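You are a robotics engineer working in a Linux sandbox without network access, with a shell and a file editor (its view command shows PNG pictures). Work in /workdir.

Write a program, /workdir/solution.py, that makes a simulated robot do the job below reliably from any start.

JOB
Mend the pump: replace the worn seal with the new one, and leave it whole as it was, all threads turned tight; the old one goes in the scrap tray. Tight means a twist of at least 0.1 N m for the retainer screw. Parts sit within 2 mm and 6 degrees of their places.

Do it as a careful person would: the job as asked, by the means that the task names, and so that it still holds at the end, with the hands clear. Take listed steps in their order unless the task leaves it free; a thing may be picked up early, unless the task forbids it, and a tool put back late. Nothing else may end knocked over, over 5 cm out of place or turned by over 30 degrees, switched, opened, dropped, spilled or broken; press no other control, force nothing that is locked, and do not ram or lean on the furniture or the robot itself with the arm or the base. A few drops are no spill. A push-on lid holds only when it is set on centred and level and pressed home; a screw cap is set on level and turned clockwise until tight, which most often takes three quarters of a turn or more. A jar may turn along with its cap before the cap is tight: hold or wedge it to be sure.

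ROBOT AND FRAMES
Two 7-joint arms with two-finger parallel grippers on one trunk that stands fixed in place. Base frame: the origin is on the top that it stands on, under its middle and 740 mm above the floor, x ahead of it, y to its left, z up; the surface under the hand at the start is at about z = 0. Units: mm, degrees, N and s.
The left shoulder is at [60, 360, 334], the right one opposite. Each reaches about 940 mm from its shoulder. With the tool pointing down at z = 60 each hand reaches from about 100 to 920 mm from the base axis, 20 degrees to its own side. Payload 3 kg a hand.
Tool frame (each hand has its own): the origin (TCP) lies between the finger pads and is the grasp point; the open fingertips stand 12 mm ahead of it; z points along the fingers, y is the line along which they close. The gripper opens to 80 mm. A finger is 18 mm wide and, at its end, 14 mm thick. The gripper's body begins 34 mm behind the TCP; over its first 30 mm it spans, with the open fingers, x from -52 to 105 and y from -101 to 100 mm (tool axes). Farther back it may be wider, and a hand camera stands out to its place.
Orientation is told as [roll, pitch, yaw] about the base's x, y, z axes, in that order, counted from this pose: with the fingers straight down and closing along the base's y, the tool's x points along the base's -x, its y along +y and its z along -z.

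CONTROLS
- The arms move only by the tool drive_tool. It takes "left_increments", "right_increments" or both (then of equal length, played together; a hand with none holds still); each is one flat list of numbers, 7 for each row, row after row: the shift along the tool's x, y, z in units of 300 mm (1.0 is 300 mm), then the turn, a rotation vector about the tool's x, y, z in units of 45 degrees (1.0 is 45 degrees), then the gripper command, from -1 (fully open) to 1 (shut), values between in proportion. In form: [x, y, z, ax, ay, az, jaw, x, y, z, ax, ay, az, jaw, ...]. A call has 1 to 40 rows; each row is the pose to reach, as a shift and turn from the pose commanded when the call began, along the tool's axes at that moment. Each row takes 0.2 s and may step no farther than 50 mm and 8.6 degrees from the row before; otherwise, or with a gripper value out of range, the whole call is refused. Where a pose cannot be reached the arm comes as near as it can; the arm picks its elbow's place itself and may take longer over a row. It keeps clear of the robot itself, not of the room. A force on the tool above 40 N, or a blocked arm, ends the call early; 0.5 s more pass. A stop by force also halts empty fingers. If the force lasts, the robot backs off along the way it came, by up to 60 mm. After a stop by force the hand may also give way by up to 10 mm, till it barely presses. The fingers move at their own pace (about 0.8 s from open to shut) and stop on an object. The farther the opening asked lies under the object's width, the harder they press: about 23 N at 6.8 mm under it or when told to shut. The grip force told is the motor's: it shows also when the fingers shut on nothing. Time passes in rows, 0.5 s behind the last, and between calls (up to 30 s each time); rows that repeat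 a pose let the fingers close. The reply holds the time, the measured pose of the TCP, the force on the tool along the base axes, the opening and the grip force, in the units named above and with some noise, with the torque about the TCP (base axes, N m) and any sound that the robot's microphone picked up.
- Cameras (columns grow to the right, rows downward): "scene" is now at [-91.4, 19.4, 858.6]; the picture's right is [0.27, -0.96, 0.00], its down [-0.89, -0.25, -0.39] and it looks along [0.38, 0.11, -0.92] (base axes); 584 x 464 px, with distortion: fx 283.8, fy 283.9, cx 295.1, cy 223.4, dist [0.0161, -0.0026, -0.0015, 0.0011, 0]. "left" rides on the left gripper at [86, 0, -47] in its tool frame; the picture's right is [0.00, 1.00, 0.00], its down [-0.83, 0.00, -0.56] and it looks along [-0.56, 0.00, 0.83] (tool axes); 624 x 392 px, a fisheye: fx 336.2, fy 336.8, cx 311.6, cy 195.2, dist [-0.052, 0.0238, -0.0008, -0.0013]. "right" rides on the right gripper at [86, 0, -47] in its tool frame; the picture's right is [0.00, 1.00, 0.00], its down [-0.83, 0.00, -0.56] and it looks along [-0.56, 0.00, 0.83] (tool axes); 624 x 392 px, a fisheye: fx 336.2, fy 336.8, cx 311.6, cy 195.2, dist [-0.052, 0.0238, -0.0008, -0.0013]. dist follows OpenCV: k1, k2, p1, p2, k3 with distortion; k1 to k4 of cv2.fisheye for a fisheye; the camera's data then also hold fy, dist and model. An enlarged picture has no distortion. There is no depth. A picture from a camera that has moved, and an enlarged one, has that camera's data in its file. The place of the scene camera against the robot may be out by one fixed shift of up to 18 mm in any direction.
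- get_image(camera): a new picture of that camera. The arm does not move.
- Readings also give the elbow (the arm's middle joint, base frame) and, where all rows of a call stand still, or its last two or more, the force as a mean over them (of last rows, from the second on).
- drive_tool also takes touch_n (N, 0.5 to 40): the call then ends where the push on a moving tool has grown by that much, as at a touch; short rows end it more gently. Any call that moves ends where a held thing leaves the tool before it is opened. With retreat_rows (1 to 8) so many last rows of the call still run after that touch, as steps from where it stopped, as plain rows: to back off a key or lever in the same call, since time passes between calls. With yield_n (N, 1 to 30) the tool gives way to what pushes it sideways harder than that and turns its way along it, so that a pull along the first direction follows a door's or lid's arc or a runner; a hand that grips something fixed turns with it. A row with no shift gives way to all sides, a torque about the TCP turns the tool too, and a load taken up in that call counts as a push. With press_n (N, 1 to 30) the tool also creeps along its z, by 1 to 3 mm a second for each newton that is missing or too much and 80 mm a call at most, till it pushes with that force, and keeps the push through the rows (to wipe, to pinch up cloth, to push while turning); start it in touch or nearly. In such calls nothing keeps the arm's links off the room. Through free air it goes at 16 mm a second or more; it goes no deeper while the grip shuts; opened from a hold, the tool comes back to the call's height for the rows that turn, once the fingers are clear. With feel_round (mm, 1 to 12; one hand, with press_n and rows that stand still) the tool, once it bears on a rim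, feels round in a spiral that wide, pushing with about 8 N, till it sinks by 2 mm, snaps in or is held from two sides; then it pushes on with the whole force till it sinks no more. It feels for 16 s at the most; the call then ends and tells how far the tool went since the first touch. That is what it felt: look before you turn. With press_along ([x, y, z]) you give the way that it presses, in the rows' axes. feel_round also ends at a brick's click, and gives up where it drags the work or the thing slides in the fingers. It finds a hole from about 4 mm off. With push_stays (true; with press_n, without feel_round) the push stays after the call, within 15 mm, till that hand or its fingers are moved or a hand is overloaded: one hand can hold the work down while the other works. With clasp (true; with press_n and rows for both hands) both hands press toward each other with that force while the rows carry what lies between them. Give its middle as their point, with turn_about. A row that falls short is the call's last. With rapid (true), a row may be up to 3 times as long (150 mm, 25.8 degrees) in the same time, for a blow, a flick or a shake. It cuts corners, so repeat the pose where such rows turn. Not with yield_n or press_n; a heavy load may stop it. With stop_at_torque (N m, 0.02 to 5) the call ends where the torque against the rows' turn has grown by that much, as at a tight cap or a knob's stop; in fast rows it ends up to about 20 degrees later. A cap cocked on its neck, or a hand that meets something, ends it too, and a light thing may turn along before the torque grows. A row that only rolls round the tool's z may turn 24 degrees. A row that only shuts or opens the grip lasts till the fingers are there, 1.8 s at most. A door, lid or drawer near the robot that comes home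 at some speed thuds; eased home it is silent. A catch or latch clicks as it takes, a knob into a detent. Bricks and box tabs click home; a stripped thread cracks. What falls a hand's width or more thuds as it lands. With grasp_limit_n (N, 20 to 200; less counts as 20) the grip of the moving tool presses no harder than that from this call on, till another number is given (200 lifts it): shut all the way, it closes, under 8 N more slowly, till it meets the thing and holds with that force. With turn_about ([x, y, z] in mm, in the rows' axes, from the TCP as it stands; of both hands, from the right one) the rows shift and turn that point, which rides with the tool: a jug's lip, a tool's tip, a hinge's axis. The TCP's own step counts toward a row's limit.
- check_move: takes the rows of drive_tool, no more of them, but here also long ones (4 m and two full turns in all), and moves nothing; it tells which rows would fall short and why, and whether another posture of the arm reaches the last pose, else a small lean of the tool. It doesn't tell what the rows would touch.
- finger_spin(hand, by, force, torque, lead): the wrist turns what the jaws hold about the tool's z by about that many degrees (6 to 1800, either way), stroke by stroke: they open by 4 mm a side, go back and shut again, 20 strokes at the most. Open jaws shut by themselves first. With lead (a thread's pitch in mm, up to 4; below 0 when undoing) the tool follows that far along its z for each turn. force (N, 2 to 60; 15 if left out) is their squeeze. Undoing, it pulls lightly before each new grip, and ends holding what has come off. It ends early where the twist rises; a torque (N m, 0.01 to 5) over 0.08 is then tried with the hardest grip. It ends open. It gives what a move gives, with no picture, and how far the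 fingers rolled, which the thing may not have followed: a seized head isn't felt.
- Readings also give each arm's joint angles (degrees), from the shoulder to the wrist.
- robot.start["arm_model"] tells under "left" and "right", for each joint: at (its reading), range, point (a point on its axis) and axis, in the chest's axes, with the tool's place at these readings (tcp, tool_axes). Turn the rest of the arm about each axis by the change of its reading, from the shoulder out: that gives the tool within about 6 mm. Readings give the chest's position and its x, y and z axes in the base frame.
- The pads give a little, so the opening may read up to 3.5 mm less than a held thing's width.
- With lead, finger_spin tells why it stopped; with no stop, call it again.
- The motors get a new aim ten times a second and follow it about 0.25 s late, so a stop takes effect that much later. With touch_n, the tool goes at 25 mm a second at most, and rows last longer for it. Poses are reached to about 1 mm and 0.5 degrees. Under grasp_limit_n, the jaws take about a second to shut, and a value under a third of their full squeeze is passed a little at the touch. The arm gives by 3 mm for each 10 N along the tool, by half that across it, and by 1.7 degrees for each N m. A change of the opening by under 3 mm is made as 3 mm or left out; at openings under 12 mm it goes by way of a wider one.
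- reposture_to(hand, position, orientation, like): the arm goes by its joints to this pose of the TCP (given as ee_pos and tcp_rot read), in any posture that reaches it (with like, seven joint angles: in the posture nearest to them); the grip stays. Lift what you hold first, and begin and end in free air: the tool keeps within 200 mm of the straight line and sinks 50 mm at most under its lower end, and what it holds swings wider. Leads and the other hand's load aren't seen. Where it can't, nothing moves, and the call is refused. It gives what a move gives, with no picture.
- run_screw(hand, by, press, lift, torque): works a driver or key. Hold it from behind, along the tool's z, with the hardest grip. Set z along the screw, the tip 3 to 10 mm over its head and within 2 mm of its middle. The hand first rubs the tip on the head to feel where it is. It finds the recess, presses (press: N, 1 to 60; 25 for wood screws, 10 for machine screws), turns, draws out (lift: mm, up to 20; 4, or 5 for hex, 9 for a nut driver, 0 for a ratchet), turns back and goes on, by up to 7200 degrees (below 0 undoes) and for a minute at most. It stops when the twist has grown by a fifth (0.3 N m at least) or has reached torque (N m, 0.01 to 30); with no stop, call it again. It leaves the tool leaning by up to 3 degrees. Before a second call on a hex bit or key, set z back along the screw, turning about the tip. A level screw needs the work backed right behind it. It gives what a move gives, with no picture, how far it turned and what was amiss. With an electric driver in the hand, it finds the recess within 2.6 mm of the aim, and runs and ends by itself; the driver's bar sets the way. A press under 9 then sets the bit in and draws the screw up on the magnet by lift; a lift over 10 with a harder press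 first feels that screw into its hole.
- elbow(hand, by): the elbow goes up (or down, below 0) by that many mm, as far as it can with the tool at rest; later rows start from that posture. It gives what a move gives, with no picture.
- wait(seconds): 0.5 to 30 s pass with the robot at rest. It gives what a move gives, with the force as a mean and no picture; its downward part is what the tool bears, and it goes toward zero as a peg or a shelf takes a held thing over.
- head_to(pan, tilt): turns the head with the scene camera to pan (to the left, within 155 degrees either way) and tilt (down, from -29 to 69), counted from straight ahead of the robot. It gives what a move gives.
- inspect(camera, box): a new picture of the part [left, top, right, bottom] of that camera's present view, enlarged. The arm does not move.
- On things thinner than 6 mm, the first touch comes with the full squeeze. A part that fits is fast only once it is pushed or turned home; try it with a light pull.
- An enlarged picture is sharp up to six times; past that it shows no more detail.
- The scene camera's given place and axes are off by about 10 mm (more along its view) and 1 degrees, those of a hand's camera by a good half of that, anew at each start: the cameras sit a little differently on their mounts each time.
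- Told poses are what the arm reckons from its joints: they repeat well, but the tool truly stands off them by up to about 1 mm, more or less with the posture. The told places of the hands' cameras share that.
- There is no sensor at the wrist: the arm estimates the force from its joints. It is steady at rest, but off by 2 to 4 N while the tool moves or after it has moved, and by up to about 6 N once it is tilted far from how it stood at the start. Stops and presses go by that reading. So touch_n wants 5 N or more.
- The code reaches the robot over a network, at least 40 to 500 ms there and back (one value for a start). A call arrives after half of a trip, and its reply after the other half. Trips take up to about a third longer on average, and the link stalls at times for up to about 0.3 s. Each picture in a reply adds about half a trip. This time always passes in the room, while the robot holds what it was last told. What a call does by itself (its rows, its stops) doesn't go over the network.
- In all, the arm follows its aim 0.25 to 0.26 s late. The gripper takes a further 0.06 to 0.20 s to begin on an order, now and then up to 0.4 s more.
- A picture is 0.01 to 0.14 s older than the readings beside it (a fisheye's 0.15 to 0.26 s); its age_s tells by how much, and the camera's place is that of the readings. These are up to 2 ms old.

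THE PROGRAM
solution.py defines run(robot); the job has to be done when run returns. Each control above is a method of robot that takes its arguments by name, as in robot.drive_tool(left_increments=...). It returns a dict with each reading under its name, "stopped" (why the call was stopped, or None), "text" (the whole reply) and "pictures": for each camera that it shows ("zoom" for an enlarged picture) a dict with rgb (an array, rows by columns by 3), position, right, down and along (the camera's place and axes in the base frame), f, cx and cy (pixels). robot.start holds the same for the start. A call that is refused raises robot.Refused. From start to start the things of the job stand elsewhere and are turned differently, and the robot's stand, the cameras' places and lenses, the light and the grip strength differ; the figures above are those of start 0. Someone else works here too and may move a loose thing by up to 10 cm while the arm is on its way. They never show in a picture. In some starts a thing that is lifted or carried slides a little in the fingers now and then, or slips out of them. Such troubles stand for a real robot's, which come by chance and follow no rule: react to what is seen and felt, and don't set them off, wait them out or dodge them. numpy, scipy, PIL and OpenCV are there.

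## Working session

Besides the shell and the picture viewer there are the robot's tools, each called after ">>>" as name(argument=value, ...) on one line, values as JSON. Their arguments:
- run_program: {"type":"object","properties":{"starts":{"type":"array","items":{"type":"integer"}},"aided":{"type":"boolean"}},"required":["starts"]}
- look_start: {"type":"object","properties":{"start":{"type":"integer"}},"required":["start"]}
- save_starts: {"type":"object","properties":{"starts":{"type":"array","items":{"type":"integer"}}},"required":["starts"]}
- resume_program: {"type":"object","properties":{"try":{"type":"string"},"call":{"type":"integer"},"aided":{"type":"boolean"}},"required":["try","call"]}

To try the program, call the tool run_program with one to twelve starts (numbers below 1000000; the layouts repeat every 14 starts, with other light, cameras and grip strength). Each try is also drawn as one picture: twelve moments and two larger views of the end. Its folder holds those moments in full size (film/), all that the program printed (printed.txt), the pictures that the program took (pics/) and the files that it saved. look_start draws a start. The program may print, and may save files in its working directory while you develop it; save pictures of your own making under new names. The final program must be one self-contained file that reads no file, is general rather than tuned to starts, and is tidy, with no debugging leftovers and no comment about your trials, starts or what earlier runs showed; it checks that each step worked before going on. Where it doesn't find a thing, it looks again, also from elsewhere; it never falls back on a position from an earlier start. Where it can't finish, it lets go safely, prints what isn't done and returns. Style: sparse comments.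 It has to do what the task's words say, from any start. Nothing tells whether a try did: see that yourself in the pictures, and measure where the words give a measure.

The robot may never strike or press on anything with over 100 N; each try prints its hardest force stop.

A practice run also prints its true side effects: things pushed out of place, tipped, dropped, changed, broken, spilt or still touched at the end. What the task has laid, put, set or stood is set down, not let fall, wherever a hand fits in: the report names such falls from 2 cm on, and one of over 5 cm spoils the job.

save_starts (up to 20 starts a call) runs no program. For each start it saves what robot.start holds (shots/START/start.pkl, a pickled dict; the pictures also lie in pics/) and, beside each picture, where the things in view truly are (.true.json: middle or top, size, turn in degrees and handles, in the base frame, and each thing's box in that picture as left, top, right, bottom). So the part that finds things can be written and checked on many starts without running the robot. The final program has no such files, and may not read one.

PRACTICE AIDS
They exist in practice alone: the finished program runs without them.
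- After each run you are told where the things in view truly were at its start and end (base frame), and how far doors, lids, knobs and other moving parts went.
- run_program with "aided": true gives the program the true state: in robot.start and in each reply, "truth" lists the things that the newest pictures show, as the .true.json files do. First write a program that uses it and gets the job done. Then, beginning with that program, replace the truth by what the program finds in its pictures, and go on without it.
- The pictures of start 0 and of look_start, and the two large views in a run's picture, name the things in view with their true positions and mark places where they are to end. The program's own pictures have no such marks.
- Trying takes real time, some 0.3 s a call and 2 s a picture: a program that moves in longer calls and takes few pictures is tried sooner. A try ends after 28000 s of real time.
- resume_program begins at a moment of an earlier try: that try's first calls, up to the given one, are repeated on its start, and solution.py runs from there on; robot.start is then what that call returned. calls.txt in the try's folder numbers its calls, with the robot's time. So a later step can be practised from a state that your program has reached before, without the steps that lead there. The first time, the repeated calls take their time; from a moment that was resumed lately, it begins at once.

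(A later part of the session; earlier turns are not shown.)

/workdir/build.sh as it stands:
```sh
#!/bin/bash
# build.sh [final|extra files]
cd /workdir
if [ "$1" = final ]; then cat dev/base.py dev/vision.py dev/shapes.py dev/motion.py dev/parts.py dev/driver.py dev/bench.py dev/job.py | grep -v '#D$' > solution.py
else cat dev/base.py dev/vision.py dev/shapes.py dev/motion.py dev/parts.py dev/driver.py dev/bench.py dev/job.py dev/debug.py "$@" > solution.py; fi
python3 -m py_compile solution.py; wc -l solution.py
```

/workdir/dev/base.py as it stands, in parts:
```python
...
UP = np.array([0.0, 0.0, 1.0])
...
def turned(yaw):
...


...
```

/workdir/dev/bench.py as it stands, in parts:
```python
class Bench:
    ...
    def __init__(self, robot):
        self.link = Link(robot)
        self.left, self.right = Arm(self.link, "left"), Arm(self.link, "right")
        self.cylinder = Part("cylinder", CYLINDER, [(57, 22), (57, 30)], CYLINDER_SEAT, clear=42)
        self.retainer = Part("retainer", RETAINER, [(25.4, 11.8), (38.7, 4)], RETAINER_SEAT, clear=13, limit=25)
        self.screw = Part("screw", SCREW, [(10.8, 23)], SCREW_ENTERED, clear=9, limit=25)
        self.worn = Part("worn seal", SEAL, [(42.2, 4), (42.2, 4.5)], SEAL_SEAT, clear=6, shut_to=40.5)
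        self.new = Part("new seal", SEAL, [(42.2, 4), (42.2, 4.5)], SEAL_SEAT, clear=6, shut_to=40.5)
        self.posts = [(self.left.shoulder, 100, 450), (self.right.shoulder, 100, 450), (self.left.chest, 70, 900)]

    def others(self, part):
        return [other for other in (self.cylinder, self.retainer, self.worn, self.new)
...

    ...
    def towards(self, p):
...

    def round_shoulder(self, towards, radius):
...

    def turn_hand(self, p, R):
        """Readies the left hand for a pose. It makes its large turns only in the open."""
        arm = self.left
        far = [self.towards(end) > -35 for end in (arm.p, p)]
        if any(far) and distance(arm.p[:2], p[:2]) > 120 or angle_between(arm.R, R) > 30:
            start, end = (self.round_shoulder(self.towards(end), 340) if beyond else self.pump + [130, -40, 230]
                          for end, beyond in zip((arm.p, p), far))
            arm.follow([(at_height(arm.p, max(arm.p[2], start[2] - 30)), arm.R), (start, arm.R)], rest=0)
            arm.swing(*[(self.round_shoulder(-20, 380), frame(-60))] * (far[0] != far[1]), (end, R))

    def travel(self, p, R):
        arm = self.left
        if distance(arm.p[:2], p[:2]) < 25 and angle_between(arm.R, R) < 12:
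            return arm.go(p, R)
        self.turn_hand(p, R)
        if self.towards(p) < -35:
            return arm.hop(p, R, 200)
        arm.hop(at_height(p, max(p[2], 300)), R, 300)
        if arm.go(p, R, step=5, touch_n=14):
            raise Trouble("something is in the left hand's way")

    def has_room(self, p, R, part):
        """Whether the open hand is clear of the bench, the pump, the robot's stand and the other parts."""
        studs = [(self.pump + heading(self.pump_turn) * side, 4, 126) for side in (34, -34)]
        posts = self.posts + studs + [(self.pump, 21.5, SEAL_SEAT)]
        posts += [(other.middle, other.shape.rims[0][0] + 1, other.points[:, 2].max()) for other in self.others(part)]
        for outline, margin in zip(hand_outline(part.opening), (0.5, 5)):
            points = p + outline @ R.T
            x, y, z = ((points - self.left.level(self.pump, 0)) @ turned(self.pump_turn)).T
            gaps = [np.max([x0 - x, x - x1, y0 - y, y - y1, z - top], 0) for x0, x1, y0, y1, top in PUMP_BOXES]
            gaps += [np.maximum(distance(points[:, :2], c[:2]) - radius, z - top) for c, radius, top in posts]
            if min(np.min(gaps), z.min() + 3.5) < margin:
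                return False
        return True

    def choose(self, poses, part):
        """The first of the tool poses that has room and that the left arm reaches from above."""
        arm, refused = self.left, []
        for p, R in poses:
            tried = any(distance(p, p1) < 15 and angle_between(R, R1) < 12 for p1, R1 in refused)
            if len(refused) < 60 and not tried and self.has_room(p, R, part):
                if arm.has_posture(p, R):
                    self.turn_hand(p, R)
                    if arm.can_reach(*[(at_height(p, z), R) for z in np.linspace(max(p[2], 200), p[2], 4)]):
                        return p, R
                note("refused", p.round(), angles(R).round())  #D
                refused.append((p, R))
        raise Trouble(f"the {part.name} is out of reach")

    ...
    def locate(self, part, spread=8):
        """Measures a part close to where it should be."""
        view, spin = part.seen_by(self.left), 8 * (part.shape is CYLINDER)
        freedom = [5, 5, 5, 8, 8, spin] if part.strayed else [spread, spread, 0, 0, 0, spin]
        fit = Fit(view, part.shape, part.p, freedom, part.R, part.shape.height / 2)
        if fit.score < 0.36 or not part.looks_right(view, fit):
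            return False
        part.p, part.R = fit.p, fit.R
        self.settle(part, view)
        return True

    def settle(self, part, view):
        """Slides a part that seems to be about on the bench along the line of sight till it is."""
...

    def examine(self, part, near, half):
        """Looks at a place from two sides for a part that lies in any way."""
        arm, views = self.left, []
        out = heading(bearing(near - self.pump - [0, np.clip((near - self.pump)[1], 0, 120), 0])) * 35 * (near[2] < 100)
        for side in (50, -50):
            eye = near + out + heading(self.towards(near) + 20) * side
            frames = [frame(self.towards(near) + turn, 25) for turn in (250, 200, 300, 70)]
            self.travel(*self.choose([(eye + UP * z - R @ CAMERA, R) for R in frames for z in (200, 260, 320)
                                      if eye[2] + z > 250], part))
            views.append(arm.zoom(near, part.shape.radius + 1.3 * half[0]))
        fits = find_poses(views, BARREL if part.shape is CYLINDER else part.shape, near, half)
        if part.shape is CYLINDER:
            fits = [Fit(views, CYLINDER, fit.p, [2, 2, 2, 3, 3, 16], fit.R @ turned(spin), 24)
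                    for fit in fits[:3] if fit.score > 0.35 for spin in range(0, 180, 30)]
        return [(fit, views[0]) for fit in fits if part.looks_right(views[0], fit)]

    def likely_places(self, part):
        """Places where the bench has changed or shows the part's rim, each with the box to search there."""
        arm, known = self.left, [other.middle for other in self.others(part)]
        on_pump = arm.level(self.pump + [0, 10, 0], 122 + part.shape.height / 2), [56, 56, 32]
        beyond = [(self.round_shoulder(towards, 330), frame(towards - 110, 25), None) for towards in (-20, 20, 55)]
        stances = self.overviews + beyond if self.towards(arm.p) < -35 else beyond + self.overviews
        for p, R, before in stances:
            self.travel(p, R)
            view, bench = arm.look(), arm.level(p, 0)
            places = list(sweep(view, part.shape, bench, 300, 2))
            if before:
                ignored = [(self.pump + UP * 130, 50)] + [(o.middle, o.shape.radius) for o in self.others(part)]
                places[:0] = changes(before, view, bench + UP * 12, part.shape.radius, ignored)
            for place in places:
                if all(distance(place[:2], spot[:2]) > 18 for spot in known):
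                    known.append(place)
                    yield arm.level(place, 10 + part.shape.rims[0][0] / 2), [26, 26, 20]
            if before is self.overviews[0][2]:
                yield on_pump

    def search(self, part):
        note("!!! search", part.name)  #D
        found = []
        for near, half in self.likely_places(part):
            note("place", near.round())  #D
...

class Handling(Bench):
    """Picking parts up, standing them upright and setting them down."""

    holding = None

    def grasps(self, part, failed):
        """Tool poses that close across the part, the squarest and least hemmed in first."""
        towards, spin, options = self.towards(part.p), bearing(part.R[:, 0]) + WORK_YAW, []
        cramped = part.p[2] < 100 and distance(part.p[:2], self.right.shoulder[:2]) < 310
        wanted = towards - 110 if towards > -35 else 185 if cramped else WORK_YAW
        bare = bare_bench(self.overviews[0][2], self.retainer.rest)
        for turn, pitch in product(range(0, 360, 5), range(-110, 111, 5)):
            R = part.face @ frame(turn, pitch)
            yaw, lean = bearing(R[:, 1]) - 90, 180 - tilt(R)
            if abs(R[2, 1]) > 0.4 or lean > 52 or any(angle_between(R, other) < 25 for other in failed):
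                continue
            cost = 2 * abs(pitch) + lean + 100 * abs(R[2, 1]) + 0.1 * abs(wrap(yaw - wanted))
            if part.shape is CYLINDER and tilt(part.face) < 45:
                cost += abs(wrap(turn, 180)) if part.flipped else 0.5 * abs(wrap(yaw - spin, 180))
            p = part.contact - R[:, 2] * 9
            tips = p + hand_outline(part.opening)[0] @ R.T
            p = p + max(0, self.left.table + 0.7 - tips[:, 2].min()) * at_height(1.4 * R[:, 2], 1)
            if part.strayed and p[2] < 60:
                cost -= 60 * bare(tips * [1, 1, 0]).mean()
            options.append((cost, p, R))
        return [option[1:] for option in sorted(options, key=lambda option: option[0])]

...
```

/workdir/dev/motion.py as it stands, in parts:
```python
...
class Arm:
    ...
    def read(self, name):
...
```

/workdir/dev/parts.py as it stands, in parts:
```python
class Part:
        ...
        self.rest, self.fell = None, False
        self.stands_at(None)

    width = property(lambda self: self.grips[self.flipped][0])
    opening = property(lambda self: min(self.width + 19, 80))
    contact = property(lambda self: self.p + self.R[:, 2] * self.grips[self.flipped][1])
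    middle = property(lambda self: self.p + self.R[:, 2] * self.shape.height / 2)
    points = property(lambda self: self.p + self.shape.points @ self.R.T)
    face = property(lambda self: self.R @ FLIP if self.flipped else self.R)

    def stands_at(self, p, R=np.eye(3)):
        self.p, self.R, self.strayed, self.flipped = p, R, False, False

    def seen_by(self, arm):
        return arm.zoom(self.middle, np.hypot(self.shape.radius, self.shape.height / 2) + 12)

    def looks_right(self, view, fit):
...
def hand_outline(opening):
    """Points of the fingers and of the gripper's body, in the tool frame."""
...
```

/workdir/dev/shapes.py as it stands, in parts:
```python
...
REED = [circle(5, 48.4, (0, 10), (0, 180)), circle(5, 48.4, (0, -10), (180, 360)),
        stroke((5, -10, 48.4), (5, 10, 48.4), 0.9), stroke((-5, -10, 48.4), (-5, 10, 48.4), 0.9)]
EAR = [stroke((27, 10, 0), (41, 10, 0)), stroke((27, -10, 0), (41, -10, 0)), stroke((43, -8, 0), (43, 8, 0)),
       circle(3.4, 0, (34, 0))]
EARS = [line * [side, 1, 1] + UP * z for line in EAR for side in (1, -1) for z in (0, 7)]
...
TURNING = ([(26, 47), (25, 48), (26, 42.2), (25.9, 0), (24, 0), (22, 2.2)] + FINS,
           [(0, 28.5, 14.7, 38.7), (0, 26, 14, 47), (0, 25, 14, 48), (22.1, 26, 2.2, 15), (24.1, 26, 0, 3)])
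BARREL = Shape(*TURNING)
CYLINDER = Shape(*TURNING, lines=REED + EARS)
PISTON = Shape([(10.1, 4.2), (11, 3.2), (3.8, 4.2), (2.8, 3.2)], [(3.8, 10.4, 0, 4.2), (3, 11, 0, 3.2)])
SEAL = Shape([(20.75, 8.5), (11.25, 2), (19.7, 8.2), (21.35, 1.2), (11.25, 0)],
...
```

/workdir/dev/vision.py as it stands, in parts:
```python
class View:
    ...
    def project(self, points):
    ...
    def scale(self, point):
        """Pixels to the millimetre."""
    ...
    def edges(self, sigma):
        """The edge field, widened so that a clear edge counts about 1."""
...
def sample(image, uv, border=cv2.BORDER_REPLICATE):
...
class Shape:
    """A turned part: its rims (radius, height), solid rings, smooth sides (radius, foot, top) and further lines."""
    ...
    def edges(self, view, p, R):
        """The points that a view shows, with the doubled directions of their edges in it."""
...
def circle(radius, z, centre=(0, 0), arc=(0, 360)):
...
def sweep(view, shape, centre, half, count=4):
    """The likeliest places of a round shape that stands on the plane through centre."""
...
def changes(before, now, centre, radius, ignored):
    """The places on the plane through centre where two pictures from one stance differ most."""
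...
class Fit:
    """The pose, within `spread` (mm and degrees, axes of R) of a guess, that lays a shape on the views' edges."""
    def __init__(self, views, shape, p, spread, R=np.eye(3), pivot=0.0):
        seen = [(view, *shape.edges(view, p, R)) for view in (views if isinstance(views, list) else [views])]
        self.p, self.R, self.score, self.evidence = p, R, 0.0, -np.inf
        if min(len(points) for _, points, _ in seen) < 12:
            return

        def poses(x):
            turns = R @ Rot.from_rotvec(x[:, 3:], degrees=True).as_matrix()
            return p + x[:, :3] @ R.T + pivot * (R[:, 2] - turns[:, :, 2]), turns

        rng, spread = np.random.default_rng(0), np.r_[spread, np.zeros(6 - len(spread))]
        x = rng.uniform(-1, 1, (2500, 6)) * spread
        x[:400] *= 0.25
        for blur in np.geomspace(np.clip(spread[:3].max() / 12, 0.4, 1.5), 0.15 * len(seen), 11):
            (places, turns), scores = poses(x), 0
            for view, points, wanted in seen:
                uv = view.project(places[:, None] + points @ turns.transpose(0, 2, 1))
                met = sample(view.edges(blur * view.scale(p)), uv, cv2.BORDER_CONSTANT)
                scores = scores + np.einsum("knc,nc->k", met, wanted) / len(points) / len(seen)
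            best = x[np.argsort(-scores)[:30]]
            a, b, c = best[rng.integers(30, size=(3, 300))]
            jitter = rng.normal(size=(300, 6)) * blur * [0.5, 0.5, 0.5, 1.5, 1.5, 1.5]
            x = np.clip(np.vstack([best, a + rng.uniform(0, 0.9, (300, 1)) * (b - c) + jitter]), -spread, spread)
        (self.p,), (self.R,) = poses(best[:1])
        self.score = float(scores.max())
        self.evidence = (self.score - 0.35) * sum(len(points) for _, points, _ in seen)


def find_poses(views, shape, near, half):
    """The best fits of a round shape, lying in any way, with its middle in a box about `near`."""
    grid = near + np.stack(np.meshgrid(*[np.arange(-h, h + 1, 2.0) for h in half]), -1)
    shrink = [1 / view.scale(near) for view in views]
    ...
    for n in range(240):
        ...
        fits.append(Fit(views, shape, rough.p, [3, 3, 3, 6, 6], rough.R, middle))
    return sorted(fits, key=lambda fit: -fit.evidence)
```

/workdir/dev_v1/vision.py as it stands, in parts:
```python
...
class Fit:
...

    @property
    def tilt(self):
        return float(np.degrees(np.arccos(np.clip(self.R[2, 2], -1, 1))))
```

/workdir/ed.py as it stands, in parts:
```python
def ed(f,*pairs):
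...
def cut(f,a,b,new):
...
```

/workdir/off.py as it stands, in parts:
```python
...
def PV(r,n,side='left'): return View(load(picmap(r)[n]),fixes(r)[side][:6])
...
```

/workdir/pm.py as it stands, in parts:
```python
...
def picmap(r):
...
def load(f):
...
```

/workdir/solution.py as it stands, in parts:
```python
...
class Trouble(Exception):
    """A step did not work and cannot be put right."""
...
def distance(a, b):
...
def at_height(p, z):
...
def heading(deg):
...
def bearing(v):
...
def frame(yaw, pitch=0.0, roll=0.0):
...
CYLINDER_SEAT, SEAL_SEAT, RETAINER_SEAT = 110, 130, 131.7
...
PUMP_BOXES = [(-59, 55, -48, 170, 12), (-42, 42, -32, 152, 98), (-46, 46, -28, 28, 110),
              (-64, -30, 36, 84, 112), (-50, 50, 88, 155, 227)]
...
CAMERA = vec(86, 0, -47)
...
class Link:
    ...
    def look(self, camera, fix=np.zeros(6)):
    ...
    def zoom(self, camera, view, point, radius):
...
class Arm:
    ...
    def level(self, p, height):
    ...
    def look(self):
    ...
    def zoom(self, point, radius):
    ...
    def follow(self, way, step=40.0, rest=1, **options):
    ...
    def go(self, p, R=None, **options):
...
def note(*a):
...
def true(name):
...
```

View /workdir/pics/m.png

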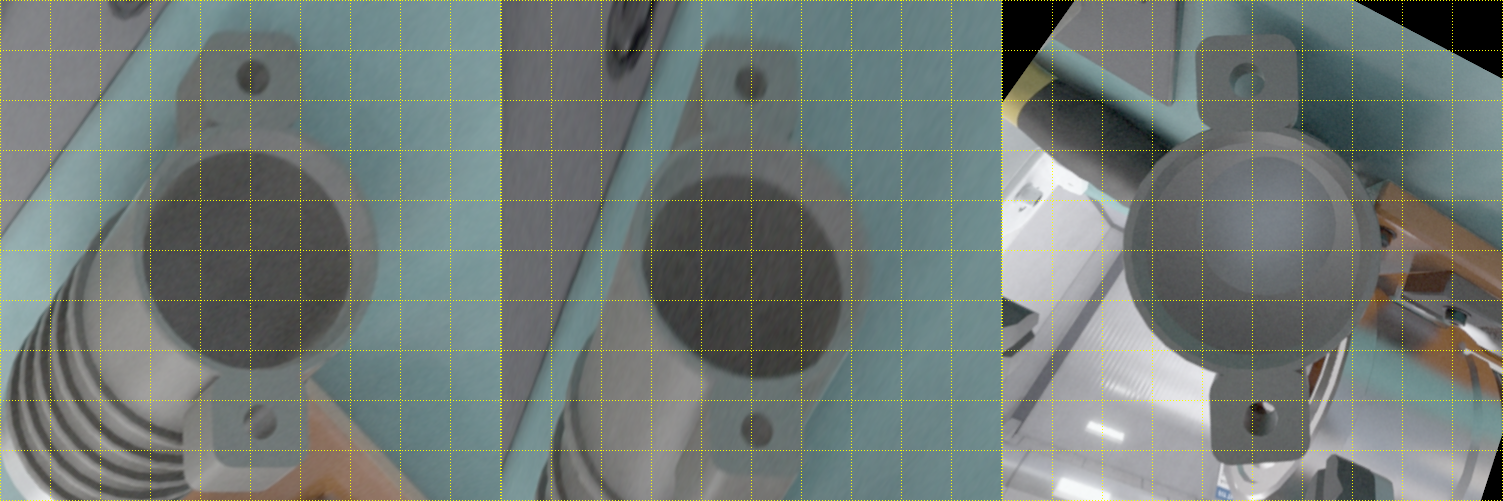

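```bash
cd /workdir; python3 - <<E
exec(open('off.py').read())
def ear(z): return [l*[s,1,1]+UP*z for l in EAR for s in (1,-1)]
hole=lambda z:[circle(3.3,z,(34*s,0)) for s in (1,-1)]
M={'both':EARS,'z0':ear(0),'z7':ear(7),'h0':hole(0),'+h':EARS+hole(0)*2+hole(7)*2}
for r,ns,nf in ((0,(54,57),57),(2,(54,57),57),(2,(69,72),72),(2,(62,),57),(3,(57,62),62)):
    F=pickle.load(open(f'runs/023_start{r}/fits.pkl','rb'))
    f=max([f for f in F if f['n']==nf and f['shape']=='BARREL'],key=lambda f:f['score'])
    try: vs=[PV(f'023_start{r}',n) for n in ns]
    except KeyError: print(sorted(picmap(f'023_start{r}'))[12:24]); continue
    for b in (0.3,0.8):
      E=[v.edges(b*v.scale(f['fp'])) for v in vs]
      for k,m in M.items():
        S=Shape(rings=TURNING[1],lines=m); sc=[]
        for sp in range(180):
            R=f['fR']@turned(sp); t=0;n=0
            for v,e in zip(vs,E):
                P,w=S.edges(v,f['fp'],R)
                if len(P): t+=(sample(e,v.project(f['fp']+P@R.T))*w).sum(); n+=len(P)
            sc.append(t/max(n,1))
        sc=np.array(sc); pk=[i for i in np.argsort(-sc) if sc[i]==np.roll(sc,5-i)[:11].max()][:3]
        print(r,ns,b,k,[(int(i),round(float(sc[i]),2)) for i in pk])
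E
```

```text
0 (54, 57) 0.3 both [(104, 0.29), (172, 0.02), (49, -0.0)]
0 (54, 57) 0.3 z0 [(104, 0.37), (117, 0.21), (171, 0.04)]
0 (54, 57) 0.3 z7 [(107, 0.24), (122, 0.14), (49, 0.01)]
0 (54, 57) 0.3 h0 [(89, 0.35), (118, 0.31), (103, 0.3)]
0 (54, 57) 0.3 +h [(103, 0.29), (89, 0.25), (118, 0.22)]
0 (54, 57) 0.8 both [(102, 0.5), (173, 0.07), (49, 0.01)]
0 (54, 57) 0.8 z0 [(103, 0.59), (172, 0.13), (161, 0.13)]
0 (54, 57) 0.8 z7 [(101, 0.43), (48, 0.03), (173, -0.03)]
0 (54, 57) 0.8 h0 [(102, 0.67), (173, 0.28), (19, 0.16)]
0 (54, 57) 0.8 +h [(101, 0.55), (173, 0.09), (163, 0.07)]
2 (54, 57) 0.3 both [(10, 0.17), (22, 0.06), (149, 0.05)]
2 (54, 57) 0.3 z0 [(10, 0.25), (21, 0.08), (179, 0.06)]
2 (54, 57) 0.3 z7 [(9, 0.07), (141, 0.06), (163, 0.06)]
2 (54, 57) 0.3 h0 [(11, 0.28), (179, 0.07), (21, 0.07)]
2 (54, 57) 0.3 +h [(11, 0.17), (22, 0.06), (146, 0.06)]
2 (54, 57) 0.8 both [(10, 0.31), (21, 0.12), (150, 0.1)]
2 (54, 57) 0.8 z0 [(10, 0.46), (150, 0.09), (166, 0.05)]
2 (54, 57) 0.8 z7 [(163, 0.16), (151, 0.12), (10, 0.1)]
2 (54, 57) 0.8 h0 [(11, 0.4), (178, 0.11), (145, 0.09)]
2 (54, 57) 0.8 +h [(10, 0.29), (149, 0.11), (22, 0.11)]
2 (69, 72) 0.3 both [(10, 0.17), (167, 0.06), (22, 0.05)]
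2 (69, 72) 0.3 z0 [(10, 0.25), (179, 0.07), (167, 0.06)]
2 (69, 72) 0.3 z7 [(164, 0.07), (9, 0.07), (134, 0.05)]
2 (69, 72) 0.3 h0 [(11, 0.27), (164, 0.09), (179, 0.08)]
2 (69, 72) 0.3 +h [(11, 0.17), (167, 0.07), (178, 0.05)]
2 (69, 72) 0.8 both [(10, 0.3), (21, 0.11), (163, 0.1)]
2 (69, 72) 0.8 z0 [(10, 0.43), (162, 0.07), (149, 0.06)]
2 (69, 72) 0.8 z7 [(164, 0.16), (10, 0.11), (22, 0.08)]
2 (69, 72) 0.8 h0 [(11, 0.36), (178, 0.14), (163, 0.13)]
2 (69, 72) 0.8 +h [(10, 0.27), (163, 0.11), (21, 0.1)]
2 (62,) 0.3 both [(15, 0.16), (157, 0.1), (9, 0.1)]
2 (62,) 0.3 z0 [(16, 0.18), (9, 0.16), (95, 0.13)]
2 (62,) 0.3 z7 [(15, 0.16), (164, 0.11), (68, 0.07)]
2 (62,) 0.3 h0 [(94, 0.22), (166, 0.13), (68, 0.11)]
2 (62,) 0.3 +h [(16, 0.14), (165, 0.1), (157, 0.09)]
2 (62,) 0.8 both [(16, 0.36), (155, 0.21), (165, 0.21)]
2 (62,) 0.8 z0 [(16, 0.41), (9, 0.32), (94, 0.22)]
2 (62,) 0.8 z7 [(16, 0.31), (164, 0.25), (72, 0.12)]
2 (62,) 0.8 h0 [(94, 0.33), (66, 0.26), (166, 0.17)]
2 (62,) 0.8 +h [(16, 0.31), (165, 0.18), (156, 0.17)]
[30, 36, 38, 51, 56, 62, 69, 82, 107, 110, 113, 116]
```

```bash
cd /workdir; cat ed.py; python3 - <<'E'
from ed import *
ed('dev/vision.py','''        self.p, self.R, self.score, self.evidence = p, R, 0.0, -np.inf
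''','''        self.p, self.R, self.score, self.count = p, R, 0.0, sum(len(points) for _, points, _ in seen)
''','''        self.evidence = (self.score - 0.35) * sum(len(points) for _, points, _ in seen)
''','''
    @property
    def clarity(self):
        """How far the score stands over what chance gives for so many points."""
        return (self.score - 0.15) * np.sqrt(self.count)
''','''key=lambda fit: -fit.evidence)''','''key=lambda fit: (0.35 - fit.score) * fit.count)''')
ed('dev/shapes.py','''CYLINDER = Shape(*TURNING, lines=REED + EARS)
''','''TRIM = Shape(rings=TURNING[1], lines=REED + EARS)
CYLINDER = Shape(*TURNING, lines=REED + EARS)
''')
f='dev/bench.py'
ed(f,'''    def turn_hand(self, p, R):''','''    def far(self, p):
        """Whether a place is on the left, where tall things stand."""
        return self.towards(p) > -35

    def hop(self, p, R):
        arm = self.left
        way = np.linspace(*(at_height(end, max(end[2], 200)) for end in (arm.p, p)), 15)
        low = not self.far(arm.p) and all(self.has_room(*pose) for pose in product(way, (arm.R, R)))
        arm.hop(p, R, 200 if low else 300)

    def turn_hand(self, p, R):''',
'''        far = [self.towards(end) > -35 for end in (arm.p, p)]
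''','''        far = self.far(arm.p), self.far(p)
''',
'''            arm.follow([(at_height(arm.p, max(arm.p[2], start[2] - 30)), arm.R), (start, arm.R)], rest=0)
''','''            self.hop(start, arm.R)
''',
'''        if self.towards(p) < -35:
            return arm.hop(p, R, 200)
        arm.hop(at_height(p, max(p[2], 300)), R, 300)
        if arm.go(p, R, step=5, touch_n=14):
''','''        if not self.far(p):
            return self.hop(p, R)
        arm.hop(at_height(p, max(p[2], 300)), R, 300)
        if p[2] < 299 and arm.go(p, R, step=5, touch_n=10):
''')
cut(f,'''    def has_room(self''','''    def choose(self''','''    def clearance(self, points):
        """How far points stay from the bench and the pump's body."""
        x, y, z = ((points - self.left.level(self.pump, 0)) @ turned(self.pump_turn)).T
        gaps = [np.max([x0 - x, x - x1, y0 - y, y - y1, z - top], 0) for x0, x1, y0, y1, top in PUMP_BOXES]
        return min(np.min(gaps), z.min() + 3.5)

    def has_room(self, p, R, part=None):
        """Whether the hand, open for a part, is clear of the pump, the robot's stand and the other parts."""
        posts = self.posts + [(self.pump + heading(self.pump_turn) * side, 4, 126) for side in (34, -34)]
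        posts += [(self.pump, 21.5, SEAL_SEAT)] + [other.post for other in self.others(part or self.holding)]
        for outline, margin in zip(hand_outline(part.opening if part else 80), (0.5, 5)):
            points = p + outline @ R.T
            gaps = [np.maximum(distance(points[:, :2], c[:2]) - radius, points[:, 2] - top) for c, radius, top in posts]
            if min(np.min(gaps), self.clearance(points)) < margin:
                return False
        return True

''')
ed(f,'''        if fit.score < 0.36 or not part.looks_right(view, fit):''','''        if fit.clarity < 2.5 or not part.looks_right(view, fit):''',
'''    holding = None

''','','''(self.left.chest, 70, 900)]
''','''(self.left.chest, 70, 900)]
        self.holding = None
''','''wanted = towards - 110 if towards > -35 else''','''wanted = towards - 110 if self.far(part.p) else''')
cut(f,'''    def examine(self''','''

class Handling''','''    def examine(self, part, near, half):
        """Looks at a place from two sides for a part that lies in any way."""
        arm, views = self.left, []
        out = heading(bearing(near - self.pump - [0, np.clip((near - self.pump)[1], 0, 120), 0])) * 40 * (near[2] < 100)
        frames = [frame(self.towards(near) + turn, 25) for turn in (250, 200, 300, 70)]
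        for side in (55, -55):
            eye = near + out + heading(self.towards(near) + 20) * side
            poses = [(at_height(eye - R @ CAMERA, z), R) for R in frames for z in (240, 300)]
            self.travel(*self.choose([(p, R) for p, R in poses if p[2] >= 300 or not self.far(p)], part))
            views.append(arm.zoom(near, part.shape.radius + 1.3 * half[0]))
        bulk = min(part.shape.radius, part.shape.height / 2)
        return [(fit, views) for fit in find_poses(views, BARREL if part.shape is CYLINDER else part.shape, near, half)
                if self.clearance(fit.p + fit.R[:, 2] * part.shape.height / 2) > bulk - 8
                and part.looks_right(views[0], fit)][:1]

    def likely_places(self, part):
        """Places where the bench has changed or shows the part's rim, each with the box to search there."""
        arm, known = self.left, [other.middle for other in self.others(part)]
        on_pump = [(arm.level(self.pump + [0, 10, 0], 122 + part.shape.height / 2), [56, 56, 32])]
        beyond = [(self.round_shoulder(towards, 330), frame(towards - 110, 25), None) for towards in (-20, 20, 55)]
        beyond.sort(key=lambda stance: distance(stance[0], arm.p))
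        stances = beyond + self.overviews if self.far(arm.p) else self.overviews + beyond
        if distance(arm.p[:2], self.pump[:2]) < 20:
            yield on_pump.pop()
        for p, R, before in stances:
            self.travel(p, R)
            view, bench = arm.look(), arm.level(p, 0)
            places = list(sweep(view, part.shape, bench, 300, 2))
            if before:
                ignored = [(self.pump + UP * 130, 50)] + [(o.middle, o.shape.radius) for o in self.others(part)]
                places[:0] = changes(before, view, bench + UP * 12, part.shape.radius, ignored)
            for place in places:
                if all(distance(place[:2], spot[:2]) > 18 for spot in known):
                    known.append(place)
                    yield arm.level(place, 10 + part.shape.rims[0][0] / 2), [26, 26, 20]
            if before and on_pump:
                yield on_pump.pop()

    def search(self, part):
        note("!!! search", part.name)  #D
        found = []
        for near, half in self.likely_places(part):
            with suppress(Trouble):
                found += self.examine(part, near, half)
            note("place", near.round(), [round(fit.clarity, 1) for fit, _ in found])  #D
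            if any(fit.clarity > 7 for fit, _ in found):
                break
        fit, views = max(found, key=lambda sighting: sighting[0].clarity, default=(None, None))
        if not fit or fit.clarity < 5:
            raise Trouble(f"the {part.name} is not to be found")
        part.p, part.R, part.strayed = fit.p, fit.R, True
        if part.shape is CYLINDER:
            spins = [Fit(views, TRIM, fit.p, [1, 1, 1, 0, 0, 6], fit.R @ turned(spin)) for spin in range(0, 180, 10)]
            part.R = max(spins, key=lambda spun: spun.clarity).R
        part.flipped = tilt(fit.R) > 110 and part is not self.screw
        self.settle(part, views[0])
        note("!!! found", part.name, part.middle.round(1), round(tilt(part.R)), round(fit.score, 2), true(part.name))  #D
''')
ed('dev/parts.py','''    face = property''','''    post = property(lambda self: (self.middle, self.shape.rims[0][0] + 1, self.points[:, 2].max()))
    face = property''')
E
./build.sh; grep -n "evidence" solution.py; cat runs/023_start1/printed.txt; Q=1 python3 lg.py 023_start1 247-300 electric | cut -c1-200 | head -70
```

```text
def ed(f,*pairs):
    s=open(f).read()
    for a,b in zip(pairs[::2],pairs[1::2]):
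        if s.count(a)!=1: print('!!',s.count(a),'matches:',a[:80]); continue
        s=s.replace(a,b)
    open(f,'w').write(s)
def cut(f,a,b,new):
    s=open(f).read(); i=s.index(a); j=s.index(b,i+1) if b else len(s); open(f,'w').write(s[:i]+new+s[j:])
1476 solution.py
Stopped: the left arm falls short. Not done: take off the retainer, scrap the worn seal, fit the new seal, refit the retainer, tighten the screw, put the driver back, refit the cylinder.
247 ins
 >>247 !!! found retainer [263.2 -54.1 14.3] 148 0.96 161 ([264,-56,13],147)
248 l 527.7 [213,19.2,300.6] [0,25,135.6] F [0.1,1.2,1.2] Tz 0.05 g 79.8 0.2 q [74,-40,-8,167,-28,32,-136]
249 l 532.9 [420.5,142.8,433.5] [4.4,-2,-58.1] F [0.5,-0.8,0.4] Tz -0.01 g 79.8 0.0 q [32,-28,1,132,-3,72,-25]
250 l 534.7 [441.9,182.2,462.5] [0,0.1,-24.9] F [0.4,0.3,0.5] Tz -0.1 g 79.8 0.0 q [24,-25,1,125,0,80,0]
251 r 537.7 [320.1,-78.6,399] [-0.1,-6,90.1] F [1,-4,-2.6] Tz -0.02 g 41.8 27.6 q [24,-36,18,142,16,70,-57]
 T: electric cross ([320,-80,360],180,0)
252 repos r 539.1 [319.8,-78.7,398.8] [-0.1,-6,90] F [-1.4,-2.2,-3.5] Tz 0.01 g 41.8 28.1 q [45,-34,0,143,5,67,-46]
253 ins
 fit253 BIT 2 [318.9 -80. 206.5] [-0.6 0.5 -0. ] yaw -90.0 score 0.76
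 >>253 tip [1.8 0.6 192.3] [1.3 1.2 192.3] 0.76 20.3 [2.3 1.1 191.8]
254 l 542.6 [98.5,350.3,628.2] [-35.1,30,-69.5] F [0,0.1,0.2] Tz -0.03 g 79.8 0.0 q [29,-51,-7,115,8,159,-27]
255 repos l 543.8 [98.7,350.2,627.8] [-35.2,30,-69.5] F [0.1,2.3,-0.3] Tz 0.07 g 79.8 0.2 q [15,-50,0,115,0,160,-45]
256 r 546.6 [269.8,60.8,450.4] [-0.2,0,150] F [-0.8,-3.6,-0.5] Tz 0.07 g 31.9 0.1 q [59,-17,4,119,1,77,-87] STOP11 the held thing left the tool [heard: thud]
 T: electric cross ([262,76,152],-115,6)
 >>256 !!! dropped retainer [98.7 350.3 627.9]
257 l 547.5 [98.4,350.1,637.8] [-35.1,30.1,-69.5] F [1.5,0.1,0.6] Tz -0.05 g 79.8 0.0 q [15,-49,0,113,0,161,-45] [heard: thud]
 >>257 !!! search retainer
258 l 550.5 [389.6,275.6,320.2] [-35.3,30.1,-69.6] F [-0.1,2,0.8] Tz -0.01 g 79.8 0.0 q [16,-5,-1,126,0,104,-45]
 T: electric cross ([398,202,21],-118,90)
259 l 555.0 [384.7,258.7,317.8] [-4.5,22.2,-116.6] F [0.9,2.4,1] Tz -0.02 g 79.8 0.1 q [81,-48,-44,150,-49,88,-54] [OOR: row 11 (row 11: the arm would meet the other arm; short by 5.0 mm and 6.0 degre
Traceback (most recent call last):
 File "solution.py",line 1215,in carry
 self.driver.put_back()
 ~~~~~~~~~~~~~~~~~~~~^^
 File "solution.py",line 820,in put_back
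 self.go_to_block()
 ~~~~~~~~~~~~~~~~^^
 File "solution.py",line 662,in go_to_block
 self.right.swing((self.job.pump + [80,100,450],frame(150)))
 ~~~~~~~~~~~~~~~~^^^^^^^^^^^^^^^^^^^^^^^^^^^^^^^^^^^^^^^^^^^^^^
 File "solution.py",line 583,in swing
 self.follow(way)
 ~~~~~~~~~~~^^^^^
 File "solution.py",line 515,in follow
 return self.play(poses + poses[-1:] * rest,**options)
 ~~~~~~~~~^^^^^^^^^^^^^^^^^^^^^^^^^^^^^^^^^^^^^^
 File "solution.py",line 1486,in play
 return _play(self,poses,**options)
 File "solution.py",line 491,in play
 raise Dropped(stopped)
<run_path>.Dropped: STOP11 the held thing left the tool

During handling of the above exception,another exception occurred:

Traceback (most recent call last):
 File "solution.py",line 1392,in run
 todo[0][1]()
 ~~~~~~~~~~^^
 File "solution.py",line 1340,in remove_retainer
 self.carry(self.retainer,self.set_aside)
 ~~~~~~~~~~^^^^^^^^^^^^^^^^^^^^^^^^^^^^^^^
 File "solution.py",line 1466,in carry
 return _carry(self,part,deliver)
 File "solution.py",line 1230,in carry
 self.search(part)
 ~~~~~~~~~~~^^^^^^
 File "solution.py",line 1027,in search
 for near,half in self.likely_places(part):
 ~~~~~~~~~~~~~~~~~~^^^^^^
 File "solution.py",line 1011,in likely_places
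 self.travel(p,R)
 ~~~~~~~~~~~^^^^^^
 File "solution.py",line 905,in travel
 self.turn_hand(p,R)
 ~~~~~~~~~~~~~~^^^^^^
 File "solution.py",line 899,in turn_hand
 arm.swing(*[(self.round_shoulder(-20,380),frame(-60))] * (far[0] != far[1]),(end,R))
 ~~~~~~~~~^^^^^^^^^^^^^^^^^^^^^^^^^^^^^^^^^^^^^^^^^^^^^^^^^^^^^^^^^^^^^^^^^^^^^^^^^^^^^^^
 File "solution.py",line 583,in swing
```

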